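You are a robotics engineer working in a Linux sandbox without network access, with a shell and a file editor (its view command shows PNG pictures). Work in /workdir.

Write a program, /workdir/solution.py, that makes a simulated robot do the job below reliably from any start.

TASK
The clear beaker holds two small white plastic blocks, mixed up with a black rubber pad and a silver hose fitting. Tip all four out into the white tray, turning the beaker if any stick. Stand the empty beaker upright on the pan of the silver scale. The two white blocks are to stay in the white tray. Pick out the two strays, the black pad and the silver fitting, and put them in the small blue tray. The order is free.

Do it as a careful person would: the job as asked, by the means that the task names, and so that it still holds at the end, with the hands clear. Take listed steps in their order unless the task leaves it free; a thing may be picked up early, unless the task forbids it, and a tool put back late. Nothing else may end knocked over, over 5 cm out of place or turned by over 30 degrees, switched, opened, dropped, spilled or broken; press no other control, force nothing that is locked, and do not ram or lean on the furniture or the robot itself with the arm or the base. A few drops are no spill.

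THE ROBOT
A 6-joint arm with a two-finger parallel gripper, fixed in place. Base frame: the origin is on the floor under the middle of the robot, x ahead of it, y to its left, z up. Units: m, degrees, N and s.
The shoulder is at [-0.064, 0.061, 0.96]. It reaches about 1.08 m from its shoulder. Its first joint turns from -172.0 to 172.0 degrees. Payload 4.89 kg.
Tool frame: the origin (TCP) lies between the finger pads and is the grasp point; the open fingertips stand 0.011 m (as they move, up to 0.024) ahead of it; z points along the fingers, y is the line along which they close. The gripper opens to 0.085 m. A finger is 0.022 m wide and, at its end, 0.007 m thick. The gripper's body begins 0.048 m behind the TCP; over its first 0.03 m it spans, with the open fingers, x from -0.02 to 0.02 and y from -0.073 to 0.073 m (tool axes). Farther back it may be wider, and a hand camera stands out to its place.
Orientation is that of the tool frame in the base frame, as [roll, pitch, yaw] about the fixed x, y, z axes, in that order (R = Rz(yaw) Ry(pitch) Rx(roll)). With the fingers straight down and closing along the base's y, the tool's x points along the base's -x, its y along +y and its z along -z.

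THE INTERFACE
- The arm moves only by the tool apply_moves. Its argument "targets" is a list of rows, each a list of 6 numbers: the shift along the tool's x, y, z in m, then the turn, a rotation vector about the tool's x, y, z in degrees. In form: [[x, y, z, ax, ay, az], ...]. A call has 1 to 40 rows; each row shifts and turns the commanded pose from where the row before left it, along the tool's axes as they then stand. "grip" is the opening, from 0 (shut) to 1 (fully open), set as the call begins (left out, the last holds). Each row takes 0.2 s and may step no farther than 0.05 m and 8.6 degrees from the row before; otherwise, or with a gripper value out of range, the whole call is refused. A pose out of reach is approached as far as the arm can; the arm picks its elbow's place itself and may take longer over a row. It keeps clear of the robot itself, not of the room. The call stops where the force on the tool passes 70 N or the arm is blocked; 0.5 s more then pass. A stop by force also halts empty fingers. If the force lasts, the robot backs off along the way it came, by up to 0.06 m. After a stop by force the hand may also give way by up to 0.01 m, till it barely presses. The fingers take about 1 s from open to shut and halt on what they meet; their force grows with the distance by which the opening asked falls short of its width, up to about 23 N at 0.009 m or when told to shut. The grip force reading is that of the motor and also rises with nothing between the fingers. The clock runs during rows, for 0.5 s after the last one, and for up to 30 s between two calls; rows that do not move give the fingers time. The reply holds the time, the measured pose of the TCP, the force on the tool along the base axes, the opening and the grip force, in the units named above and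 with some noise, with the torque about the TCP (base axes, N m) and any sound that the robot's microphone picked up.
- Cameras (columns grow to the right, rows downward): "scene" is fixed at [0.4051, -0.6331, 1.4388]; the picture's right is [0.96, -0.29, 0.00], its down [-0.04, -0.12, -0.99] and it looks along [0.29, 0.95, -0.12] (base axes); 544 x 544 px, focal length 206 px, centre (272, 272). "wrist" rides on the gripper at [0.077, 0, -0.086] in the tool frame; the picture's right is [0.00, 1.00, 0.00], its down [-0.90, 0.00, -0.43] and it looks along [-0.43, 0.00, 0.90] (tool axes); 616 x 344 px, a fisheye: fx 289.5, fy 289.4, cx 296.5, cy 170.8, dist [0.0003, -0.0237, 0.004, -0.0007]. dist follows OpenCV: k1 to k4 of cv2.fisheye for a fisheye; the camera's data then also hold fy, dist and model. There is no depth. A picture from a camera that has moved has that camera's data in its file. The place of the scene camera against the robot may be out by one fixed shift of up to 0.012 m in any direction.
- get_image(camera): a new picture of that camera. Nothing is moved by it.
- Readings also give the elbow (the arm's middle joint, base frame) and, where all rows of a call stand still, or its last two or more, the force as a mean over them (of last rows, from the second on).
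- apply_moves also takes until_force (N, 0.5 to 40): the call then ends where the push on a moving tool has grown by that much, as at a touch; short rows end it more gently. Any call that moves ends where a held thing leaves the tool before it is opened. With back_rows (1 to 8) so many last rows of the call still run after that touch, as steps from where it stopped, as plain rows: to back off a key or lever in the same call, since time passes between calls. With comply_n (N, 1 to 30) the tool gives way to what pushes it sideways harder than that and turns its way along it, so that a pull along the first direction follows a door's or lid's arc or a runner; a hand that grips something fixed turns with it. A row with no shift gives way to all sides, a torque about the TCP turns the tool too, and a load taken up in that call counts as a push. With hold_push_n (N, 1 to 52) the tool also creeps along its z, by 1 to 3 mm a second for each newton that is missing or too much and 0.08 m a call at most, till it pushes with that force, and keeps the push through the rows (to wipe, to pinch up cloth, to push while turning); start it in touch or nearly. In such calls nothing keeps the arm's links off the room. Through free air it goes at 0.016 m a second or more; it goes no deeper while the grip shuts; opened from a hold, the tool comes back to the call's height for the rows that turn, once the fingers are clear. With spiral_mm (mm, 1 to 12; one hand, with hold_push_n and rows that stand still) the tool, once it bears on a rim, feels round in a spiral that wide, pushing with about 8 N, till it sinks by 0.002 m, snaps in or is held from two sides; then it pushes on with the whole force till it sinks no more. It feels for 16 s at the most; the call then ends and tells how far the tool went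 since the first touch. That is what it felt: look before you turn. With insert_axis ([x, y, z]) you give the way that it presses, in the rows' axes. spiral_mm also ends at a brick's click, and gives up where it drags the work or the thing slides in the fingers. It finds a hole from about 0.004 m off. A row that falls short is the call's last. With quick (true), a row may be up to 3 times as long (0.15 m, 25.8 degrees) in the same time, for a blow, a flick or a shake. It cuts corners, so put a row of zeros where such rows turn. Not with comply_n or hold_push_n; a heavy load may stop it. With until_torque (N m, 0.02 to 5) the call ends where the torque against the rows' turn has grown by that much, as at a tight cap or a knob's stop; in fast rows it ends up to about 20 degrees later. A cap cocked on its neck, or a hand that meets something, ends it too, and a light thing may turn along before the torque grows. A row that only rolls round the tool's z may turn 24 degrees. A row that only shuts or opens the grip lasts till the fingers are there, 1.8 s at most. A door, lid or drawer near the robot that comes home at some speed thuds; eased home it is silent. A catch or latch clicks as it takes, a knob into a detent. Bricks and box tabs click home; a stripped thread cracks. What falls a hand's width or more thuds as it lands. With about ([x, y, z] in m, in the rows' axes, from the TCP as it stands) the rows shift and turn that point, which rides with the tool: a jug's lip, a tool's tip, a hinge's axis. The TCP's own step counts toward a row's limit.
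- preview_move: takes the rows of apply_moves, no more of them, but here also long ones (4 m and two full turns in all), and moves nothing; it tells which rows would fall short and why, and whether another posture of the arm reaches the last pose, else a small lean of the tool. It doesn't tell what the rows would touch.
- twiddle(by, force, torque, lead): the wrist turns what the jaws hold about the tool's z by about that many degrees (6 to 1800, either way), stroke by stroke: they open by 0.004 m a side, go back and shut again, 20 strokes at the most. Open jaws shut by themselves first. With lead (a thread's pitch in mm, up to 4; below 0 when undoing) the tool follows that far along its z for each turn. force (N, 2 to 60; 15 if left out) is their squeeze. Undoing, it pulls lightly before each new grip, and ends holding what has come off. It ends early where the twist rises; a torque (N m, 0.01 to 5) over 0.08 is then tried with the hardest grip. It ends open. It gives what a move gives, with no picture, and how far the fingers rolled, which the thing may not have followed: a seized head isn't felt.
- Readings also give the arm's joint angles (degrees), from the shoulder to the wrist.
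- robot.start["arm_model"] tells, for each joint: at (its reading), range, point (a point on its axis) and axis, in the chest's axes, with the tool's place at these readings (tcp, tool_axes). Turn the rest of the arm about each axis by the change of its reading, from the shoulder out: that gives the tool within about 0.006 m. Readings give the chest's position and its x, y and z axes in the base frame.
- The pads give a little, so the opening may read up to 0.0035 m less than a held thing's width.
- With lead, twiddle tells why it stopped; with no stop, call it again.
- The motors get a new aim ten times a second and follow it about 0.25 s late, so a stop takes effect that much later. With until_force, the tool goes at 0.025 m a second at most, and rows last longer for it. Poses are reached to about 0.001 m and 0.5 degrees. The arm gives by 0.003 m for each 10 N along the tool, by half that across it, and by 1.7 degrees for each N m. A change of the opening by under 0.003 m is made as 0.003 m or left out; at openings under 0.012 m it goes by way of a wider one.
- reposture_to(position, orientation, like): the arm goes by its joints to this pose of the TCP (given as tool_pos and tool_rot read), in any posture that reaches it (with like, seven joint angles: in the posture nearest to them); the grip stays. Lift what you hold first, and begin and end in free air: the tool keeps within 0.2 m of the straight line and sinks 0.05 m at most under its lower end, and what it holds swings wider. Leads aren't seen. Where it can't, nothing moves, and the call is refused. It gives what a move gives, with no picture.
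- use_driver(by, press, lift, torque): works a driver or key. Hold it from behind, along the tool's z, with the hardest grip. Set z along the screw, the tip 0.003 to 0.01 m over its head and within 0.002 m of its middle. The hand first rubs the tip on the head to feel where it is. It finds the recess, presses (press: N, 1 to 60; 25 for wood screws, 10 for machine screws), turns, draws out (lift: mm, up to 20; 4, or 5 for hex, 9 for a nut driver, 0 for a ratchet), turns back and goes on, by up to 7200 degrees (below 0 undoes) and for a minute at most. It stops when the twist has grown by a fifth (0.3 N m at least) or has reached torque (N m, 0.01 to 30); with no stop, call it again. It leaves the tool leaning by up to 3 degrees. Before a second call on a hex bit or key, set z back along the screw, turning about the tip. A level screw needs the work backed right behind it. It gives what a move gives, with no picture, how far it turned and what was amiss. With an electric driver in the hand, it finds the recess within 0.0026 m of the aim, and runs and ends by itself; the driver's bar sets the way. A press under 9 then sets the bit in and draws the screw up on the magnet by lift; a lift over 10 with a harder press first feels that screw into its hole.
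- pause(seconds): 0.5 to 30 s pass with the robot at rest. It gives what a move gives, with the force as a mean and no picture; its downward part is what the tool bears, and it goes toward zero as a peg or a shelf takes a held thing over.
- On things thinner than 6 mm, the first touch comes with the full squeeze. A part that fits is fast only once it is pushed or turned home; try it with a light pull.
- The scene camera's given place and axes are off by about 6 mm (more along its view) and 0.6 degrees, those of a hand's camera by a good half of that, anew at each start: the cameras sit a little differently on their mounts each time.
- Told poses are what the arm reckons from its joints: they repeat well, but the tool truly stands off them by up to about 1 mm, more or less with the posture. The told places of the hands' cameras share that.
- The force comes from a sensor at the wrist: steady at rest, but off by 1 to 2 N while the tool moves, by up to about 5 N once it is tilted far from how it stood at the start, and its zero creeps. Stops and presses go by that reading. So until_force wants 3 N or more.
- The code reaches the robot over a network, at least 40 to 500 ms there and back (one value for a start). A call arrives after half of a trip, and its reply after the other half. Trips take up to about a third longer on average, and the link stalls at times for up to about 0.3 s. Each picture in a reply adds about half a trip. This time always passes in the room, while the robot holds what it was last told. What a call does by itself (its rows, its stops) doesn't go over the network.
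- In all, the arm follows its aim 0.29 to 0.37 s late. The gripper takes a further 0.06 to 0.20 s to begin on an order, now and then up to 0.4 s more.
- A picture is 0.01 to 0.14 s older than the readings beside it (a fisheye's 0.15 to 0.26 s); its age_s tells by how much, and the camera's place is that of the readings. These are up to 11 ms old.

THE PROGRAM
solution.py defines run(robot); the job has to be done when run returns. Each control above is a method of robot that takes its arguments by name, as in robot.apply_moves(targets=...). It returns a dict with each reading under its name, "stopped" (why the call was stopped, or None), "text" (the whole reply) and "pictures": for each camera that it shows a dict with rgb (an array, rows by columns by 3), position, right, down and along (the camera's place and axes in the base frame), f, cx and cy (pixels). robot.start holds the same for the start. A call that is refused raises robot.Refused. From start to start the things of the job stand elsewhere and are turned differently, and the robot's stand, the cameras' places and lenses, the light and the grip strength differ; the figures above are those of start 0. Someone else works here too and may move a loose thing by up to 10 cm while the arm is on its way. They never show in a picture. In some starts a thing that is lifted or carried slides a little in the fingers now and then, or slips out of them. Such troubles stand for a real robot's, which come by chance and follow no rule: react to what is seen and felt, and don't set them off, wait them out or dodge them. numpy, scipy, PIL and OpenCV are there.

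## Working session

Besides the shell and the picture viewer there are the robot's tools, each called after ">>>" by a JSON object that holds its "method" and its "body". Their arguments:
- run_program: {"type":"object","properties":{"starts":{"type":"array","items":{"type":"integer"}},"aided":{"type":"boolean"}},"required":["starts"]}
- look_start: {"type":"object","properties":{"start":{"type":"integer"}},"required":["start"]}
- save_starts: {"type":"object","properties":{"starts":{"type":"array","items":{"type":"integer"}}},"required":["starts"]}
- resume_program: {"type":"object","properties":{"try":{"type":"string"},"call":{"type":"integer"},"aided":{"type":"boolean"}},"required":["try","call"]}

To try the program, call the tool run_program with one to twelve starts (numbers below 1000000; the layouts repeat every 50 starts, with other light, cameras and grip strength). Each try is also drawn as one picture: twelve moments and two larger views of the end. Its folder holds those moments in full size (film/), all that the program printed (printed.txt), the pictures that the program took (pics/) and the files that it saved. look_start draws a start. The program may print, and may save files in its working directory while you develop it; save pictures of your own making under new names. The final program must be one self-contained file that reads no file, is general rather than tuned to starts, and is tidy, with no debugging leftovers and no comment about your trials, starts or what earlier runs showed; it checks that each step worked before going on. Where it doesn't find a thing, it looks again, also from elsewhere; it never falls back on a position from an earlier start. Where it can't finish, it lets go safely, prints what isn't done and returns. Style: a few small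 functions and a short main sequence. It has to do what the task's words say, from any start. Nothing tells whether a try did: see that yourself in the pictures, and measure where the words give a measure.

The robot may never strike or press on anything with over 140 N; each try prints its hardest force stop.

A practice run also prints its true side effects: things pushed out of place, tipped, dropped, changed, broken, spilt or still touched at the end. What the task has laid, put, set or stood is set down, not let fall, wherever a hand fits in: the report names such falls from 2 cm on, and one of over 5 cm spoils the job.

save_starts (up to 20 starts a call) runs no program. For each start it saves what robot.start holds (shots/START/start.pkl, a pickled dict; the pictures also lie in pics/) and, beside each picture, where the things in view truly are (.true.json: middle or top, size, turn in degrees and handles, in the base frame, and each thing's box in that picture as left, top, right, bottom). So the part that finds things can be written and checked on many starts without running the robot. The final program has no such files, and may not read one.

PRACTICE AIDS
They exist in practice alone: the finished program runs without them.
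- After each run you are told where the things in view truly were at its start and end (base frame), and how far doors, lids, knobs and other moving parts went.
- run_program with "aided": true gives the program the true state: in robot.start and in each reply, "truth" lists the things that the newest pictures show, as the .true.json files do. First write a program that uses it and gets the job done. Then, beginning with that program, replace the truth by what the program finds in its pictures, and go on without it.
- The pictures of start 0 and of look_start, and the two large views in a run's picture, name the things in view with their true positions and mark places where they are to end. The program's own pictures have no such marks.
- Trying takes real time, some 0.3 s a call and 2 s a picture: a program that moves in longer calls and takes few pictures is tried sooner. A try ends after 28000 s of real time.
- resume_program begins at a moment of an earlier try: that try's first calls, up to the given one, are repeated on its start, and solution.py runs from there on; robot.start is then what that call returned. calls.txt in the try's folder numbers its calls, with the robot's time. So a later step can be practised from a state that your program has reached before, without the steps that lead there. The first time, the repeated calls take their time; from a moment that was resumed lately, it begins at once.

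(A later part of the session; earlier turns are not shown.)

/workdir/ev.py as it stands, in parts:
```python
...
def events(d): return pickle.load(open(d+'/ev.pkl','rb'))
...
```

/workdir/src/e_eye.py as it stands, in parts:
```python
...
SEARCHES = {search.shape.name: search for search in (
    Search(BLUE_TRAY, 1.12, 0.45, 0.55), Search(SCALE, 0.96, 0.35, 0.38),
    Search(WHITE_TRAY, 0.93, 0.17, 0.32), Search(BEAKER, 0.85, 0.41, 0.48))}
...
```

>>> {"method": "run_program", "body": {"starts": [331,206,218,273,318,225,302,338,268,269,150,156]}}

```text
start 331: the program ran to its end; ended at 508 s after 186 calls; force stops 0; side effects: none; picture: runs/044_start331/film.png
truly, at the start (base frame, m): lab beaker middle [0.639, 0.18, 0.847], turned -72.0 degrees; weighing tray middle [0.675, -0.011, 0.817], turned -132.0 degrees; bench scale pan top [0.569, 0.531, 0.818], turned -45.0 degrees; weighing tray top [0.675, -0.011, 0.804], turned -132.0 degrees; spacer tray middle [0.881, -0.191, 0.807], turned 53.0 degrees; bench scale tare button middle [0.535, 0.419, 0.819], slid to -0.0 (shut 0.0, open 0.002); printer switch middle [0.743, 0.34, 0.895], turned to 60.0 degrees (shut 0.0, open 60.0); print button middle [0.779, 0.293, 0.89], slid to -0.0 (shut 0.0, open 0.004)
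truly, at the end (base frame, m): lab beaker middle [0.562, 0.527, 0.865], turned -41.0 degrees; weighing tray middle [0.675, -0.011, 0.817], turned -131.0 degrees; bench scale pan top [0.569, 0.531, 0.818], turned -45.0 degrees; guide block middle [0.705, -0.021, 0.813], turned 159.0 degrees; weighing tray top [0.675, -0.011, 0.804], turned -131.0 degrees; guide block middle [0.696, -0.007, 0.809], turned 31.0 degrees; spare clamp pad middle [0.898, -0.205, 0.809], turned -114.0 degrees; spacer tray middle [0.879, -0.192, 0.807], turned 53.0 degrees; hose fitting middle [0.874, -0.182, 0.811], turned -92.0 degrees; tester power switch middle [0.836, 0.197, 0.864], turned to 60.0 degrees (shut 0.0, open 60.0); mode dial middle [0.884, 0.148, 0.864], turned to 0.0 degrees (shut 0.0, open 120.0); reset button middle [0.919, 0.078, 0.86], slid to -0.0 (shut 0.0, open 0.004); print button middle [0.779, 0.293, 0.89], slid to -0.0 (shut 0.0, open 0.004); start button middle [0.96, 0.037, 0.86], slid to -0.0 (shut 0.0, open 0.004); printer switch middle [0.743, 0.34, 0.895], turned to 60.0 degrees (shut 0.0, open 60.0); emergency stop button middle [1.001, 0.088, 0.878], slid to 0.0 (shut 0.0, open 0.008)
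truly, parts that move: bench scale tare button slides from 0 (shut) to 2 (open) mm: -0 at the start, -0 to -0 on the way, -0 at the end; printer switch turns from 0 (shut) to 60 (open) degrees: 60 at the start, 60 to 60 on the way, 60 at the end; print button slides from 0 (shut) to 4 (open) mm: -0 at the start, -0 to -0 on the way, -0 at the end; emergency stop button slides from 0 (shut) to 8 (open) mm: 0 at the start, 0 to 0 on the way, 0 at the end; tester power switch turns from 0 (shut) to 60 (open) degrees: 60 at the start, 60 to 60 on the way, 60 at the end; start button slides from 0 (shut) to 4 (open) mm: -0 at the start, -0 to -0 on the way, -0 at the end; reset button slides from 0 (shut) to 4 (open) mm: -0 at the start, -0 to -0 on the way, -0 at the end; mode dial turns from 0 (shut) to 120 (open) degrees: 0 at the start, 0 to 0 on the way, 0 at the end
trouble: the beaker is off the middle of the pan

start 206: the program ran to its end; ended at 361 s after 147 calls; force stops 0; side effects: none; picture: runs/044_start206/film.png
truly, at the start (base frame, m): lab beaker middle [0.436, 0.311, 0.847], turned 44.0 degrees; weighing tray middle [0.561, 0.15, 0.817], turned 157.0 degrees; bench scale pan top [0.525, 0.568, 0.818], turned -45.0 degrees; weighing tray top [0.561, 0.15, 0.804], turned 157.0 degrees; spacer tray middle [0.768, -0.078, 0.807], turned -76.0 degrees; parts bin middle [-0.092, 0.785, 1.093], turned 135.0 degrees
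truly, at the end (base frame, m): lab beaker middle [0.526, 0.564, 0.865], turned 80.0 degrees; weighing tray middle [0.562, 0.15, 0.817], turned 157.0 degrees; bench scale pan top [0.525, 0.568, 0.818], turned -45.0 degrees; guide block middle [0.569, 0.138, 0.813], turned 127.0 degrees; weighing tray top [0.562, 0.15, 0.804], turned 157.0 degrees; guide block middle [0.621, 0.166, 0.812], turned 134.0 degrees; spare clamp pad middle [0.791, -0.072, 0.809], turned -89.0 degrees; spacer tray middle [0.768, -0.078, 0.807], turned -76.0 degrees; hose fitting middle [0.748, -0.083, 0.811], turned 93.0 degrees; tester power switch middle [0.8, 0.303, 0.864], turned to 60.0 degrees (shut 0.0, open 60.0); bench scale tare button middle [0.491, 0.455, 0.819], slid to -0.0 (shut 0.0, open 0.002)
truly, parts that move: bench scale tare button slides from 0 (shut) to 2 (open) mm: -0 at the start, -0 to -0 on the way, -0 at the end; emergency stop button slides from 0 (shut) to 8 (open) mm: 0 at the start, 0 to 0 on the way, 0 at the end; tester power switch turns from 0 (shut) to 60 (open) degrees: 60 at the start, 60 to 60 on the way, 60 at the end; start button slides from 0 (shut) to 4 (open) mm: -0 at the start, -0 to -0 on the way, -0 at the end; reset button slides from 0 (shut) to 4 (open) mm: -0 at the start, -0 to -0 on the way, -0 at the end; mode dial turns from 0 (shut) to 120 (open) degrees: 0 at the start, 0 to 0 on the way, 0 at the end; alcohol dispenser dish slides from 0 (shut) to 12 (open) mm: -0 at the start, -0 to -0 on the way, -0 at the end; printer switch turns from 0 (shut) to 60 (open) degrees: 60 at the start, 60 to 60 on the way, 60 at the end

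start 218: the program ran to its end; ended at 373 s after 148 calls; force stops 0; side effects: none; picture: runs/044_start218/film.png
truly, at the start (base frame, m): lab beaker middle [0.554, 0.17, 0.847], turned 62.0 degrees; weighing tray middle [0.735, -0.028, 0.817], turned 24.0 degrees; bench scale pan top [0.594, 0.577, 0.818], turned -45.0 degrees; weighing tray top [0.735, -0.028, 0.804], turned 24.0 degrees; spacer tray middle [0.894, 0.054, 0.807], turned 54.0 degrees; hose fitting middle [0.568, 0.179, 0.815], turned 62.0 degrees
truly, at the end (base frame, m): lab beaker middle [0.595, 0.575, 0.865], turned 106.0 degrees; weighing tray middle [0.734, -0.027, 0.817], turned 24.0 degrees; bench scale pan top [0.594, 0.577, 0.818], turned -45.0 degrees; guide block middle [0.721, -0.079, 0.812], turned -129.0 degrees; weighing tray top [0.734, -0.027, 0.804], turned 24.0 degrees; guide block middle [0.791, -0.029, 0.809], turned -153.0 degrees; spare clamp pad middle [0.914, 0.045, 0.819], turned -129.0 degrees; spacer tray middle [0.892, 0.056, 0.807], turned 54.0 degrees; hose fitting middle [0.881, 0.07, 0.811], turned 103.0 degrees; reset button middle [0.884, 0.184, 0.86], slid to -0.0 (shut 0.0, open 0.004); start button middle [0.925, 0.143, 0.86], slid to -0.0 (shut 0.0, open 0.004); mode dial middle [0.849, 0.255, 0.864], turned to 0.0 degrees (shut 0.0, open 120.0); emergency stop button middle [0.965, 0.194, 0.878], slid to 0.0 (shut 0.0, open 0.008); tester power switch middle [0.8, 0.303, 0.864], turned to 60.0 degrees (shut 0.0, open 60.0)
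truly, parts that move: emergency stop button slides from 0 (shut) to 8 (open) mm: 0 at the start, 0 to 0 on the way, 0 at the end; mode dial turns from 0 (shut) to 120 (open) degrees: 0 at the start, 0 to 0 on the way, 0 at the end; tester power switch turns from 0 (shut) to 60 (open) degrees: 60 at the start, 60 to 60 on the way, 60 at the end; start button slides from 0 (shut) to 4 (open) mm: -0 at the start, -0 to -0 on the way, -0 at the end; reset button slides from 0 (shut) to 4 (open) mm: -0 at the start, -0 to -0 on the way, -0 at the end; print button slides from 0 (shut) to 4 (open) mm: -0 at the start, -0 to -0 on the way, -0 at the end; printer switch turns from 0 (shut) to 60 (open) degrees: 60 at the start, 60 to 60 on the way, 60 at the end; alcohol dispenser dish slides from 0 (shut) to 12 (open) mm: -0 at the start, -0 to -0 on the way, -0 at the end

start 273: the program ran to its end; ended at 335 s after 137 calls; force stops 0; side effects: none; picture: runs/044_start273/film.png
truly, at the start (base frame, m): lab beaker middle [0.677, 0.2, 0.847], turned 22.0 degrees; weighing tray middle [0.824, 0.081, 0.817], turned -53.0 degrees; bench scale pan top [0.612, 0.513, 0.818], turned -45.0 degrees; weighing tray top [0.824, 0.081, 0.804], turned -53.0 degrees; spacer tray middle [0.984, -0.051, 0.807], turned -16.0 degrees
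truly, at the end (base frame, m): lab beaker middle [0.611, 0.511, 0.865], turned 46.0 degrees; weighing tray middle [0.824, 0.081, 0.817], turned -53.0 degrees; bench scale pan top [0.612, 0.513, 0.818], turned -45.0 degrees; guide block middle [0.845, 0.065, 0.809], turned -30.0 degrees; weighing tray top [0.824, 0.081, 0.804], turned -53.0 degrees; guide block middle [0.764, 0.089, 0.809], turned -143.0 degrees; spare clamp pad middle [0.979, -0.071, 0.819], turned 26.0 degrees; spacer tray middle [0.984, -0.051, 0.807], turned -16.0 degrees; hose fitting middle [0.996, -0.03, 0.815], turned 69.0 degrees; mode dial middle [0.919, 0.184, 0.864], turned to 0.0 degrees (shut 0.0, open 120.0); reset button middle [0.955, 0.113, 0.86], slid to -0.0 (shut 0.0, open 0.004); tester power switch middle [0.871, 0.232, 0.864], turned to 60.0 degrees (shut 0.0, open 60.0); start button middle [0.996, 0.072, 0.86], slid to -0.0 (shut 0.0, open 0.004); print button middle [0.814, 0.329, 0.89], slid to -0.0 (shut 0.0, open 0.004); emergency stop button middle [1.036, 0.124, 0.878], slid to 0.0 (shut 0.0, open 0.008); printer switch middle [0.779, 0.375, 0.895], turned to 60.0 degrees (shut 0.0, open 60.0)
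truly, parts that move: bench scale tare button slides from 0 (shut) to 2 (open) mm: -0 at the start, -0 to -0 on the way, -0 at the end; emergency stop button slides from 0 (shut) to 8 (open) mm: 0 at the start, 0 to 0 on the way, 0 at the end; mode dial turns from 0 (shut) to 120 (open) degrees: 0 at the start, 0 to 0 on the way, 0 at the end; tester power switch turns from 0 (shut) to 60 (open) degrees: 60 at the start, 60 to 60 on the way, 60 at the end; print button slides from 0 (shut) to 4 (open) mm: -0 at the start, -0 to -0 on the way, -0 at the end; start button slides from 0 (shut) to 4 (open) mm: -0 at the start, -0 to -0 on the way, -0 at the end; reset button slides from 0 (shut) to 4 (open) mm: -0 at the start, -0 to -0 on the way, -0 at the end; printer switch turns from 0 (shut) to 60 (open) degrees: 60 at the start, 60 to 60 on the way, 60 at the end

start 318: the program ran to its end; ended at 426 s after 165 calls; force stops 0; side effects: none; picture: runs/044_start318/film.png
truly, at the start (base frame, m): lab beaker middle [0.554, 0.17, 0.847], turned 62.0 degrees; weighing tray middle [0.735, -0.028, 0.817], turned 24.0 degrees; bench scale pan top [0.594, 0.577, 0.818], turned -45.0 degrees; weighing tray top [0.735, -0.028, 0.804], turned 24.0 degrees; spacer tray middle [0.894, 0.054, 0.807], turned 54.0 degrees; hose fitting middle [0.568, 0.179, 0.815], turned 62.0 degrees; bench scale tare button middle [0.559, 0.465, 0.819], slid to -0.0 (shut 0.0, open 0.002); print button middle [0.743, 0.4, 0.89], slid to -0.0 (shut 0.0, open 0.004)
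truly, at the end (base frame, m): lab beaker middle [0.589, 0.572, 0.865], turned 106.0 degrees; weighing tray middle [0.735, -0.028, 0.817], turned 24.0 degrees; bench scale pan top [0.594, 0.577, 0.818], turned -45.0 degrees; guide block middle [0.697, -0.002, 0.809], turned -2.0 degrees; weighing tray top [0.735, -0.028, 0.804], turned 24.0 degrees; guide block middle [0.794, -0.021, 0.809], turned -67.0 degrees; spare clamp pad middle [0.88, 0.068, 0.809], turned -70.0 degrees; spacer tray middle [0.895, 0.054, 0.807], turned 54.0 degrees; hose fitting middle [0.911, 0.042, 0.811], turned 103.0 degrees; reset button middle [0.884, 0.184, 0.86], slid to -0.0 (shut 0.0, open 0.004); start button middle [0.925, 0.143, 0.86], slid to -0.0 (shut 0.0, open 0.004); mode dial middle [0.849, 0.255, 0.864], turned to 0.0 degrees (shut 0.0, open 120.0); emergency stop button middle [0.965, 0.194, 0.878], slid to 0.0 (shut 0.0, open 0.008); tester power switch middle [0.8, 0.303, 0.864], turned to 60.0 degrees (shut 0.0, open 60.0)
truly, parts that move: bench scale tare button slides from 0 (shut) to 2 (open) mm: -0 at the start, -0 to -0 on the way, -0 at the end; print button slides from 0 (shut) to 4 (open) mm: -0 at the start, -0 to -0 on the way, -0 at the end; emergency stop button slides from 0 (shut) to 8 (open) mm: 0 at the start, 0 to 0 on the way, 0 at the end; tester power switch turns from 0 (shut) to 60 (open) degrees: 60 at the start, 60 to 60 on the way, 60 at the end; outer toggle clamp turns from 0 (shut) to 58 (open) degrees: -0 at the start, -0 to -0 on the way, -0 at the end; start button slides from 0 (shut) to 4 (open) mm: -0 at the start, -0 to -0 on the way, -0 at the end; reset button slides from 0 (shut) to 4 (open) mm: -0 at the start, -0 to -0 on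 the way, -0 at the end; mode dial turns from 0 (shut) to 120 (open) degrees: 0 at the start, 0 to 0 on the way, 0 at the end

start 225: the program ran to its end; ended at 559 s after 223 calls; force stops 0; side effects: none; picture: runs/044_start225/film.png
truly, at the start (base frame, m): lab beaker middle [0.526, 0.252, 0.847], turned -160.0 degrees; weighing tray middle [0.749, 0.118, 0.817], turned 70.0 degrees; bench scale pan top [0.658, 0.629, 0.818], turned -45.0 degrees; weighing tray top [0.749, 0.118, 0.804], turned 70.0 degrees; spacer tray middle [0.941, -0.005, 0.807], turned -102.0 degrees
truly, at the end (base frame, m): lab beaker middle [0.652, 0.623, 0.865], turned -133.0 degrees; weighing tray middle [0.749, 0.118, 0.817], turned 70.0 degrees; bench scale pan top [0.658, 0.629, 0.818], turned -45.0 degrees; guide block middle [0.717, 0.159, 0.809], turned -2.0 degrees; weighing tray top [0.749, 0.118, 0.804], turned 70.0 degrees; guide block middle [0.763, 0.081, 0.809], turned -61.0 degrees; spare clamp pad middle [0.918, -0.009, 0.809], turned -79.0 degrees; spacer tray middle [0.936, -0.006, 0.807], turned -99.0 degrees; hose fitting middle [0.964, -0.008, 0.815], turned -108.0 degrees; tester power switch middle [0.871, 0.303, 0.864], turned to 60.0 degrees (shut 0.0, open 60.0); mode dial middle [0.919, 0.255, 0.864], turned to 0.0 degrees (shut 0.0, open 120.0); reset button middle [0.955, 0.184, 0.86], slid to -0.0 (shut 0.0, open 0.004); start button middle [0.996, 0.143, 0.86], slid to -0.0 (shut 0.0, open 0.004); print button middle [0.814, 0.4, 0.89], slid to -0.0 (shut 0.0, open 0.004); printer switch middle [0.779, 0.446, 0.895], turned to 60.0 degrees (shut 0.0, open 60.0); emergency stop button middle [1.036, 0.194, 0.878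], slid to 0.0 (shut 0.0, open 0.008)
truly, parts that move: reset button slides from 0 (shut) to 4 (open) mm: -0 at the start, -0 to -0 on the way, -0 at the end; emergency stop button slides from 0 (shut) to 8 (open) mm: 0 at the start, 0 to 0 on the way, 0 at the end; mode dial turns from 0 (shut) to 120 (open) degrees: 0 at the start, 0 to 0 on the way, 0 at the end; tester power switch turns from 0 (shut) to 60 (open) degrees: 60 at the start, 60 to 60 on the way, 60 at the end; print button slides from 0 (shut) to 4 (open) mm: -0 at the start, -0 to -0 on the way, -0 at the end; start button slides from 0 (shut) to 4 (open) mm: -0 at the start, -0 to -0 on the way, -0 at the end; alcohol dispenser dish slides from 0 (shut) to 12 (open) mm: -0 at the start, -0 to -0 on the way, -0 at the end; bench scale tare button slides from 0 (shut) to 2 (open) mm: -0 at the start, -0 to -0 on the way, -0 at the end

start 302: the program ran to its end; ended at 381 s after 156 calls; force stops 0; side effects: none; picture: runs/044_start302/film.png
truly, at the start (base frame, m): lab beaker middle [0.506, 0.361, 0.847], turned -36.0 degrees; weighing tray middle [0.818, 0.132, 0.817], turned 53.0 degrees; bench scale pan top [0.561, 0.603, 0.818], turned -45.0 degrees; weighing tray top [0.818, 0.132, 0.804], turned 53.0 degrees; spacer tray middle [0.892, -0.072, 0.807], turned -164.0 degrees
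truly, at the end (base frame, m): lab beaker middle [0.563, 0.601, 0.865], turned -25.0 degrees; weighing tray middle [0.818, 0.132, 0.817], turned 53.0 degrees; bench scale pan top [0.561, 0.603, 0.818], turned -45.0 degrees; guide block middle [0.85, 0.138, 0.809], turned 87.0 degrees; weighing tray top [0.818, 0.132, 0.804], turned 53.0 degrees; guide block middle [0.792, 0.122, 0.809], turned -169.0 degrees; spare clamp pad middle [0.886, -0.093, 0.819], turned -79.0 degrees; spacer tray middle [0.892, -0.072, 0.807], turned -164.0 degrees; hose fitting middle [0.885, -0.051, 0.811], turned -80.0 degrees; reset button middle [0.919, 0.219, 0.86], slid to -0.0 (shut 0.0, open 0.004); start button middle [0.96, 0.178, 0.86], slid to -0.0 (shut 0.0, open 0.004); mode dial middle [0.884, 0.29, 0.864], turned to 0.0 degrees (shut 0.0, open 120.0); tester power switch middle [0.836, 0.338, 0.864], turned to 60.0 degrees (shut 0.0, open 60.0); emergency stop button middle [1.001, 0.23, 0.878], slid to 0.0 (shut 0.0, open 0.008); print button middle [0.779, 0.435, 0.89], slid to -0.0 (shut 0.0, open 0.004); printer switch middle [0.743, 0.482, 0.895], turned to 60.0 degrees (shut 0.0, open 60.0)
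truly, parts that move: bench scale tare button slides from 0 (shut) to 2 (open) mm: -0 at the start, -0 to -0 on the way, -0 at the end; emergency stop button slides from 0 (shut) to 8 (open) mm: 0 at the start, 0 to 0 on the way, 0 at the end; start button slides from 0 (shut) to 4 (open) mm: -0 at the start, -0 to -0 on the way, -0 at the end; reset button slides from 0 (shut) to 4 (open) mm: -0 at the start, -0 to -0 on the way, -0 at the end; mode dial turns from 0 (shut) to 120 (open) degrees: 0 at the start, 0 to 0 on the way, 0 at the end; tester power switch turns from 0 (shut) to 60 (open) degrees: 60 at the start, 60 to 60 on the way, 60 at the end; alcohol dispenser dish slides from 0 (shut) to 12 (open) mm: -0 at the start, -0 to -0 on the way, -0 at the end; printer switch turns from 0 (shut) to 60 (open) degrees: 60 at the start, 60 to 60 on the way, 60 at the end

start 338: the program ran to its end; ended at 343 s after 135 calls; force stops 0; side effects: none; picture: runs/044_start338/film.png
truly, at the start (base frame, m): lab beaker middle [0.48, 0.254, 0.847], turned 97.0 degrees; weighing tray middle [0.672, 0.167, 0.817], turned -9.0 degrees; bench scale pan top [0.535, 0.636, 0.818], turned -45.0 degrees; weighing tray top [0.672, 0.167, 0.804], turned -9.0 degrees; spacer tray middle [0.838, -0.001, 0.807], turned -57.0 degrees; start button middle [0.925, 0.143, 0.86], slid to -0.0 (shut 0.0, open 0.004); mode dial middle [0.849, 0.255, 0.864], turned to 0.0 degrees (shut 0.0, open 120.0)
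truly, at the end (base frame, m): lab beaker middle [0.536, 0.633, 0.865], turned 146.0 degrees; weighing tray middle [0.672, 0.167, 0.817], turned -9.0 degrees; bench scale pan top [0.535, 0.636, 0.818], turned -45.0 degrees; guide block middle [0.639, 0.199, 0.809], turned -175.0 degrees; weighing tray top [0.672, 0.167, 0.804], turned -9.0 degrees; guide block middle [0.723, 0.173, 0.809], turned 28.0 degrees; spare clamp pad middle [0.856, 0.011, 0.819], turned -2.0 degrees; spacer tray middle [0.838, -0.001, 0.807], turned -57.0 degrees; hose fitting middle [0.822, -0.012, 0.811], turned -81.0 degrees; tester power switch middle [0.8, 0.303, 0.864], turned to 60.0 degrees (shut 0.0, open 60.0); mode dial middle [0.849, 0.255, 0.864], turned to 0.0 degrees (shut 0.0, open 120.0); print button middle [0.743, 0.4, 0.89], slid to -0.0 (shut 0.0, open 0.004); reset button middle [0.884, 0.184, 0.86], slid to -0.0 (shut 0.0, open 0.004); printer switch middle [0.708, 0.446, 0.895], turned to 60.0 degrees (shut 0.0, open 60.0); start button middle [0.925, 0.143, 0.86], slid to -0.0 (shut 0.0, open 0.004); emergency stop button middle [0.965, 0.194, 0.878], slid to 0.0 (shut 0.0, open 0.008)
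truly, parts that move: start button slides from 0 (shut) to 4 (open) mm: -0 at the start, -0 to -0 on the way, -0 at the end; mode dial turns from 0 (shut) to 120 (open) degrees: 0 at the start, 0 to 0 on the way, 0 at the end; bench scale tare button slides from 0 (shut) to 2 (open) mm: -0 at the start, -0 to -0 on the way, -0 at the end; reset button slides from 0 (shut) to 4 (open) mm: -0 at the start, -0 to -0 on the way, -0 at the end; emergency stop button slides from 0 (shut) to 8 (open) mm: 0 at the start, 0 to 0 on the way, 0 at the end; tester power switch turns from 0 (shut) to 60 (open) degrees: 60 at the start, 60 to 60 on the way, 60 at the end; print button slides from 0 (shut) to 4 (open) mm: -0 at the start, -0 to -0 on the way, -0 at the end; alcohol dispenser dish slides from 0 (shut) to 12 (open) mm: -0 at the start, -0 to -0 on the way, -0 at the end

start 268: the program ran to its end; ended at 393 s after 156 calls; force stops 0; side effects: none; picture: runs/044_start268/film.png
truly, at the start (base frame, m): lab beaker middle [0.554, 0.17, 0.847], turned 62.0 degrees; weighing tray middle [0.735, -0.028, 0.817], turned 24.0 degrees; bench scale pan top [0.594, 0.577, 0.818], turned -45.0 degrees; weighing tray top [0.735, -0.028, 0.804], turned 24.0 degrees; spacer tray middle [0.894, 0.054, 0.807], turned 54.0 degrees; bench scale tare button middle [0.559, 0.465, 0.819], slid to -0.0 (shut 0.0, open 0.002); bench scale middle [0.581, 0.564, 0.809], turned -45.0 degrees; printer switch middle [0.708, 0.446, 0.895], turned to 60.0 degrees (shut 0.0, open 60.0); print button middle [0.743, 0.4, 0.89], slid to -0.0 (shut 0.0, open 0.004)
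truly, at the end (base frame, m): lab beaker middle [0.588, 0.567, 0.865], turned 104.0 degrees; weighing tray middle [0.735, -0.028, 0.817], turned 24.0 degrees; bench scale pan top [0.594, 0.577, 0.818], turned -45.0 degrees; guide block middle [0.708, -0.061, 0.812], turned -156.0 degrees; weighing tray top [0.735, -0.028, 0.804], turned 24.0 degrees; guide block middle [0.754, -0.002, 0.809], turned 87.0 degrees; spare clamp pad middle [0.918, 0.046, 0.809], turned 115.0 degrees; spacer tray middle [0.892, 0.052, 0.807], turned 52.0 degrees; hose fitting middle [0.882, 0.065, 0.815], turned -134.0 degrees; reset button middle [0.884, 0.184, 0.86], slid to -0.0 (shut 0.0, open 0.004); start button middle [0.925, 0.143, 0.86], slid to -0.0 (shut 0.0, open 0.004); mode dial middle [0.849, 0.255, 0.864], turned to 0.0 degrees (shut 0.0, open 120.0); emergency stop button middle [0.965, 0.194, 0.878], slid to 0.0 (shut 0.0, open 0.008); tester power switch middle [0.8, 0.303, 0.864], turned to 60.0 degrees (shut 0.0, open 60.0)
truly, parts that move: bench scale tare button slides from 0 (shut) to 2 (open) mm: -0 at the start, -0 to -0 on the way, -0 at the end; printer switch turns from 0 (shut) to 60 (open) degrees: 60 at the start, 60 to 60 on the way, 60 at the end; print button slides from 0 (shut) to 4 (open) mm: -0 at the start, -0 to -0 on the way, -0 at the end; emergency stop button slides from 0 (shut) to 8 (open) mm: 0 at the start, 0 to 0 on the way, 0 at the end; mode dial turns from 0 (shut) to 120 (open) degrees: 0 at the start, 0 to 0 on the way, 0 at the end; start button slides from 0 (shut) to 4 (open) mm: -0 at the start, -0 to -0 on the way, -0 at the end; reset button slides from 0 (shut) to 4 (open) mm: -0 at the start, -0 to -0 on the way, -0 at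 the end; tester power switch turns from 0 (shut) to 60 (open) degrees: 60 at the start, 60 to 60 on the way, 60 at the end

start 269: the program ran to its end; ended at 403 s after 155 calls; force stops 0; side effects: none; picture: runs/044_start269/film.png
truly, at the start (base frame, m): lab beaker middle [0.435, 0.228, 0.847], turned 121.0 degrees; weighing tray middle [0.795, -0.078, 0.817], turned -55.0 degrees; bench scale pan top [0.607, 0.508, 0.818], turned -45.0 degrees; guide block middle [0.446, 0.221, 0.809], turned 121.0 degrees; weighing tray top [0.795, -0.078, 0.804], turned -55.0 degrees; guide block middle [0.422, 0.217, 0.809], turned 121.0 degrees; spare clamp pad middle [0.413, 0.231, 0.819], turned 122.0 degrees; spacer tray middle [0.96, -0.014, 0.807], turned -141.0 degrees; hose fitting middle [0.435, 0.244, 0.815], turned 121.0 degrees; printer switch middle [0.779, 0.375, 0.895], turned to 60.0 degrees (shut 0.0, open 60.0); tester power switch middle [0.871, 0.232, 0.864], turned to 60.0 degrees (shut 0.0, open 60.0); bench scale tare button middle [0.572, 0.395, 0.819], slid to -0.0 (shut 0.0, open 0.002); mode dial middle [0.919, 0.184, 0.864], turned to 0.0 degrees (shut 0.0, open 120.0); reset button middle [0.955, 0.113, 0.86], slid to -0.0 (shut 0.0, open 0.004); bench scale middle [0.594, 0.495, 0.809], turned -45.0 degrees; label roll middle [0.861, 0.415, 0.833], turned 135.0 degrees
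truly, at the end (base frame, m): lab beaker middle [0.607, 0.503, 0.865], turned 162.0 degrees; weighing tray middle [0.796, -0.079, 0.817], turned -55.0 degrees; bench scale pan top [0.607, 0.508, 0.818], turned -45.0 degrees; guide block middle [0.782, -0.099, 0.812], turned 42.0 degrees; weighing tray top [0.796, -0.079, 0.804], turned -55.0 degrees; guide block middle [0.765, -0.033, 0.813], turned -155.0 degrees; spare clamp pad middle [0.979, -0.029, 0.809], turned -85.0 degrees; spacer tray middle [0.96, -0.014, 0.807], turned -141.0 degrees; hose fitting middle [0.953, 0.001, 0.811], turned 9.0 degrees; reset button middle [0.955, 0.113, 0.86], slid to -0.0 (shut 0.0, open 0.004); start button middle [0.996, 0.072, 0.86], slid to -0.0 (shut 0.0, open 0.004); mode dial middle [0.919, 0.184, 0.864], turned to 0.0 degrees (shut 0.0, open 120.0); tester power switch middle [0.871, 0.232, 0.864], turned to 60.0 degrees (shut 0.0, open 60.0); emergency stop button middle [1.036, 0.124, 0.878], slid to 0.0 (shut 0.0, open 0.008)
truly, parts that move: printer switch turns from 0 (shut) to 60 (open) degrees: 60 at the start, 60 to 60 on the way, 60 at the end; tester power switch turns from 0 (shut) to 60 (open) degrees: 60 at the start, 60 to 60 on the way, 60 at the end; bench scale tare button slides from 0 (shut) to 2 (open) mm: -0 at the start, -0 to -0 on the way, -0 at the end; mode dial turns from 0 (shut) to 120 (open) degrees: 0 at the start, 0 to 0 on the way, 0 at the end; reset button slides from 0 (shut) to 4 (open) mm: -0 at the start, -0 to -0 on the way, -0 at the end; emergency stop button slides from 0 (shut) to 8 (open) mm: 0 at the start, 0 to 0 on the way, 0 at the end; start button slides from 0 (shut) to 4 (open) mm: -0 at the start, -0 to -0 on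 the way, -0 at the end; print button slides from 0 (shut) to 4 (open) mm: -0 at the start, -0 to -0 on the way, -0 at the end

start 150: the program ran to its end; ended at 345 s after 135 calls; force stops 0; side effects: none; picture: runs/044_start150/film.png
truly, at the start (base frame, m): lab beaker middle [0.37, 0.375, 0.847], turned 14.0 degrees; weighing tray middle [0.636, 0.187, 0.817], turned -90.0 degrees; bench scale pan top [0.528, 0.57, 0.818], turned -45.0 degrees; weighing tray top [0.636, 0.187, 0.804], turned -90.0 degrees; spacer tray middle [0.871, -0.007, 0.807], turned -43.0 degrees; parts bin middle [-0.092, 0.785, 1.093], turned 135.0 degrees
truly, at the end (base frame, m): lab beaker middle [0.524, 0.566, 0.865], turned 50.0 degrees; weighing tray middle [0.635, 0.187, 0.817], turned -90.0 degrees; bench scale pan top [0.528, 0.57, 0.818], turned -45.0 degrees; guide block middle [0.598, 0.163, 0.809], turned 39.0 degrees; weighing tray top [0.635, 0.187, 0.804], turned -90.0 degrees; guide block middle [0.637, 0.139, 0.809], turned 173.0 degrees; spare clamp pad middle [0.891, 0.012, 0.809], turned -102.0 degrees; spacer tray middle [0.87, -0.006, 0.807], turned -44.0 degrees; hose fitting middle [0.861, -0.019, 0.811], turned -172.0 degrees; tester power switch middle [0.8, 0.303, 0.864], turned to 60.0 degrees (shut 0.0, open 60.0); print button middle [0.743, 0.4, 0.89], slid to -0.0 (shut 0.0, open 0.004); mode dial middle [0.849, 0.255, 0.864], turned to 0.0 degrees (shut 0.0, open 120.0); printer switch middle [0.708, 0.446, 0.895], turned to 60.0 degrees (shut 0.0, open 60.0); reset button middle [0.884, 0.184, 0.86], slid to -0.0 (shut 0.0, open 0.004); start button middle [0.925, 0.143, 0.86], slid to -0.0 (shut 0.0, open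 0.004); bench scale tare button middle [0.493, 0.457, 0.819], slid to -0.0 (shut 0.0, open 0.002)
truly, parts that move: bench scale tare button slides from 0 (shut) to 2 (open) mm: -0 at the start, -0 to -0 on the way, -0 at the end; emergency stop button slides from 0 (shut) to 8 (open) mm: 0 at the start, 0 to 0 on the way, 0 at the end; mode dial turns from 0 (shut) to 120 (open) degrees: 0 at the start, 0 to 0 on the way, 0 at the end; tester power switch turns from 0 (shut) to 60 (open) degrees: 60 at the start, 60 to 60 on the way, 60 at the end; start button slides from 0 (shut) to 4 (open) mm: -0 at the start, -0 to -0 on the way, -0 at the end; reset button slides from 0 (shut) to 4 (open) mm: -0 at the start, -0 to -0 on the way, -0 at the end; print button slides from 0 (shut) to 4 (open) mm: -0 at the start, -0 to -0 on the way, -0 at the end; printer switch turns from 0 (shut) to 60 (open) degrees: 60 at the start, 60 to 60 on the way, 60 at the end

start 156: the program ran to its end; ended at 385 s after 147 calls; force stops 0; side effects: none; picture: runs/044_start156/film.png
truly, at the start (base frame, m): lab beaker middle [0.436, 0.311, 0.847], turned 44.0 degrees; weighing tray middle [0.561, 0.15, 0.817], turned 157.0 degrees; bench scale pan top [0.525, 0.568, 0.818], turned -45.0 degrees; guide block middle [0.432, 0.299, 0.809], turned 44.0 degrees; weighing tray top [0.561, 0.15, 0.804], turned 157.0 degrees; guide block middle [0.422, 0.322, 0.809], turned 44.0 degrees; spare clamp pad middle [0.434, 0.334, 0.819], turned 44.0 degrees; spacer tray middle [0.768, -0.078, 0.807], turned -76.0 degrees; hose fitting middle [0.451, 0.315, 0.815], turned 44.0 degrees
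truly, at the end (base frame, m): lab beaker middle [0.525, 0.564, 0.865], turned 81.0 degrees; weighing tray middle [0.562, 0.149, 0.817], turned 157.0 degrees; bench scale pan top [0.525, 0.568, 0.818], turned -45.0 degrees; guide block middle [0.576, 0.102, 0.813], turned -85.0 degrees; weighing tray top [0.562, 0.149, 0.804], turned 157.0 degrees; guide block middle [0.605, 0.173, 0.809], turned -121.0 degrees; spare clamp pad middle [0.791, -0.074, 0.809], turned -78.0 degrees; spacer tray middle [0.766, -0.077, 0.807], turned -77.0 degrees; hose fitting middle [0.747, -0.083, 0.811], turned -180.0 degrees; tester power switch middle [0.8, 0.303, 0.864], turned to 60.0 degrees (shut 0.0, open 60.0); print button middle [0.743, 0.4, 0.89], slid to -0.0 (shut 0.0, open 0.004); mode dial middle [0.849, 0.255, 0.864], turned to 0.0 degrees (shut 0.0, open 120.0); printer switch middle [0.708, 0.446, 0.895], turned to 60.0 degrees (shut 0.0, open 60.0); bench scale tare button middle [0.491, 0.455, 0.819], slid to -0.0 (shut 0.0, open 0.002); reset button middle [0.884, 0.184, 0.86], slid to -0.0 (shut 0.0, open 0.004)
truly, parts that move: bench scale tare button slides from 0 (shut) to 2 (open) mm: -0 at the start, -0 to -0 on the way, -0 at the end; start button slides from 0 (shut) to 4 (open) mm: -0 at the start, -0 to -0 on the way, -0 at the end; reset button slides from 0 (shut) to 4 (open) mm: -0 at the start, -0 to -0 on the way, -0 at the end; emergency stop button slides from 0 (shut) to 8 (open) mm: 0 at the start, 0 to 0 on the way, 0 at the end; mode dial turns from 0 (shut) to 120 (open) degrees: 0 at the start, 0 to 0 on the way, 0 at the end; tester power switch turns from 0 (shut) to 60 (open) degrees: 60 at the start, 60 to 60 on the way, 60 at the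 end; printer switch turns from 0 (shut) to 60 (open) degrees: 60 at the start, 60 to 60 on the way, 60 at the end; print button slides from 0 (shut) to 4 (open) mm: -0 at the start, -0 to -0 on the way, -0 at the end
```

```bash
cd /workdir; python ev.py p runs/044_start331 runs/044_start225 runs/044_start318; cat > t_marg.py <<'E'
from ev import *
import collections
M=collections.defaultdict(list)
for d in sys.argv[1:]:
    for e in events(d):
        if e['kind']=='match' and e['nviews']==1 and e['out']:
            k='through' if 'through' in e['at'] else 'past' if 'past' in e['at'] else 'finds' if 'finds' in e['at'] else 'other'
            M[e['name'],k].append((round(float(e['out'][0][2]),2),d.split('start')[-1]+':'+str(e['pic'])))
        if e['kind']=='match' and e['nviews']>1 and e['out']: M[e['name'],'sweep'].append((round(float(e['out'][0][2]),2),d.split('start')[-1]+'/'+str(round(float(e['out'][1][2]),2))))
for k,v in sorted(M.items()): print(k,SEARCHES[k[0]][2:],len(v),' '.join(f'{a}@{b}' for a,b in sorted(v)[:5]))
E
python t_marg.py runs/044_*
```

```text
== runs/044_start331
  plan_pour -67;  shows_through_beaker True;   #65 t188 attempts/weigh/stand_beaker/feel/follow {'until_force': 4} z0.8887 w70.3 f[1.4 1.2 2.1] stopped in row 21: the force on the tool changed by as much 
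  is_on_pan False;  trouble the beaker is off the middle of the pan;  is_on_pan False;   #102 t271 attempts/weigh/stand_beaker/feel/follow {'until_force': 4} z0.8896 w70.3 f[1.1 0.7 2.2] stopped in row 21: the force on the tool changed by as much 
  is_on_pan True;
  parts pic29 fitting7:0.70 pad6:0.94 block10:0.95 block17:0.95;
  parts pic30 fitting7:0.68 pad6:0.94 block10:0.95 block17:0.95;  pick pad merit5.3 w3 o12 4.8;  covered_in [];  covered_in [229];
  parts pic33 fitting7:0.69 block17:0.96 block10:0.96;  drag_free drag ;   #146 t399 sort_strays/drag_free/lower/feel/follow {'until_force': 4} z0.8416 w16.0 f[-0.3  0.3  2.2] stopped in row 12: the force on the tool changed by as much 

  parts pic34 fitting7:0.70 block17:0.96 block10:0.95;  pick fitting merit3.1 w15 o21 16.0;  covered_in [231];  covered_in [220, 338];  is_on_pan True;
  parts pic39 block17:0.97 block10:0.94;
== runs/044_start225
  plan_pour -74;  shows_through_beaker True;   #65 t172 attempts/weigh/stand_beaker/feel/follow {'until_force': 4} z0.8837 w69.2 f[-3.  -0.3 -1.5] stopped in row 23: the force on the tool changed by as much 
  is_on_pan True;
  parts pic20 fitting7:0.56 block10:0.96 block17:0.94;
  parts pic21 fitting7:0.56 block10:0.96 block17:0.94;
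  parts pic22 fitting7:0.56 block10:0.96 block17:0.94;
  parts pic23 fitting7:0.56 block10:0.96 block17:0.94;  plan_pour -82;  shows_through_beaker True;   #117 t307 pour_rest/attempts/weigh/stand_beaker/feel/follow {'until_force': 4} z0.8850 w67.6 f[-3.1  0.3 -1. ] stopped in row 22: the force on the tool changed by as much 
  is_on_pan True;
  parts pic33 fitting7:0.61 block10:0.94 block17:0.92;
  parts pic34 fitting7:0.61 block10:0.94 block17:0.92;
  parts pic35 fitting7:0.61 block10:0.94 block17:0.92;
  parts pic36 fitting7:0.61 block10:0.94 block17:0.92;  move_aside block merit1.9 w18 o27 ;  pick block merit1.9 w18 o27 17.5;
  parts pic37 fitting23:0.94 pad6:0.83 block10:0.98 block10:0.96;  drag_free drag ;   #157 t409 sort_strays/drag_free/lower/feel/follow {'until_force': 4} z0.8516 w0.0 f[-0.3 -0.3  0.5] stopped in row 8: the force on the tool changed by as much a

  parts pic38 fitting23:0.93 pad6:0.93 block10:0.97 block10:0.96;  pick fitting merit5.1 w16 o25 14.1;  covered_in [];  covered_in [288];
  parts pic41 pad6:0.90 block10:0.97 block10:0.97;  pick pad merit3.2 w3 o12 4.9;  covered_in [285];   #197 t515 sort_strays/move_to_blue/set_down/feel/follow {'until_force': 4} z0.8314 w4.6 f[-1.2  0.2 -0.5] stopped in row 14: the force on the tool changed by as much 
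  covered_in [286, 204];  is_on_pan True;
  parts pic46 block10:0.97 block10:0.96;
== runs/044_start318
  plan_pour -66;  shows_through_beaker True;   #65 t168 attempts/weigh/stand_beaker/feel/follow {'until_force': 4} z0.8847 w70.5 f[1.4 1.4 0.6] stopped in row 23: the force on the tool changed by as much 
  is_on_pan True;
  parts pic20 fitting7:0.77 pad6:0.93 block10:0.97 block10:0.95;
  parts pic21 fitting7:0.88 pad6:0.93 block10:0.97 block10:0.95;  drag_free drag ;   #86 t226 sort_strays/drag_free/lower/feel/follow {'until_force': 4} z0.8416 w0.0 f[0.2 0.7 1.9] stopped in row 13: the force on the tool changed by as much 

  parts pic22 fitting7:0.86 pad6:0.92 block10:0.97 block10:0.95;  move_aside block merit3.2 w18 o27 ;  pick block merit3.2 w18 o27 18.0;
  parts pic23 fitting7:0.90 pad6:0.92 block10:0.96 block10:0.95;  pick fitting merit4.5 w15 o24 15.9;  covered_in [];  covered_in [325];
  parts pic26 pad6:0.93 block10:0.95 block10:0.94;  pick pad merit5.5 w14 o23 14.1;  covered_in [324];   #144 t382 sort_strays/move_to_blue/set_down/feel/follow {'until_force': 4} z0.8368 w14.1 f[0.6 1.3 0.8] stopped in row 14: the force on the tool changed by as much 
  covered_in [327, 199];  is_on_pan True;
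  parts pic31 block10:0.96 block10:0.94;('beaker', 'finds') (0.41, 0.48) 12 0.79@218:10 0.79@225:10 0.81@302:10 0.82@156:10 0.82@206:10
('beaker', 'other') (0.41, 0.48) 42 0.77@268:19 0.8@225:11 0.82@156:11 0.82@156:29 0.82@302:11
('beaker', 'sweep') (0.41, 0.48) 12 0.64@156/0.27 0.64@206/0.3 0.64@331/0.31 0.68@225/0.28 0.69@338/0.33
('blue tray', 'finds') (0.45, 0.55) 12 0.97@150:7 0.97@156:7 0.97@206:7 0.97@218:7 0.97@225:7
('blue tray', 'other') (0.45, 0.55) 48 0.88@225:42 0.92@225:39 0.92@338:25 0.93@268:27 0.93@338:22
('blue tray', 'sweep') (0.45, 0.55) 12 0.85@273/0.28 0.9@218/0.02 0.91@225/0.03 0.91@318/0.02 0.93@150/0.03
('scale', 'finds') (0.35, 0.38) 12 0.43@150:8 0.5@218:8 0.51@273:8 0.52@269:8 0.55@331:8
('scale', 'other') (0.35, 0.38) 27 0.46@150:18 0.46@218:28 0.46@269:18 0.47@218:18 0.47@273:27
('scale', 'past') (0.35, 0.38) 14 0.48@156:16 0.48@338:16 0.56@302:16 0.58@331:16 0.59@268:16
('scale', 'sweep') (0.35, 0.38) 12 0.55@150/0.23 0.57@225/0.27 0.62@273/0.31 0.68@331/0.29 0.71@318/0.2
('white tray', 'finds') (0.17, 0.32) 12 0.53@156:9 0.75@331:9 0.85@318:9 0.87@273:9 0.91@302:9
('white tray', 'other') (0.17, 0.32) 59 0.61@156:24 0.74@156:30 0.84@156:21 0.85@156:20 0.87@156:25
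('white tray', 'past') (0.17, 0.32) 13 0.43@156:13 0.57@273:13 0.58@331:13 0.6@318:13 0.64@302:13
('white tray', 'sweep') (0.17, 0.32) 12 0.4@150/0.09 0.4@273/0.1 0.41@318/0.11 0.46@331/0.11 0.49@156/0.09
('white tray', 'through') (0.17, 0.32) 13 0.37@156:14 0.41@331:14 0.42@273:14 0.52@338:14 0.53@302:14
```

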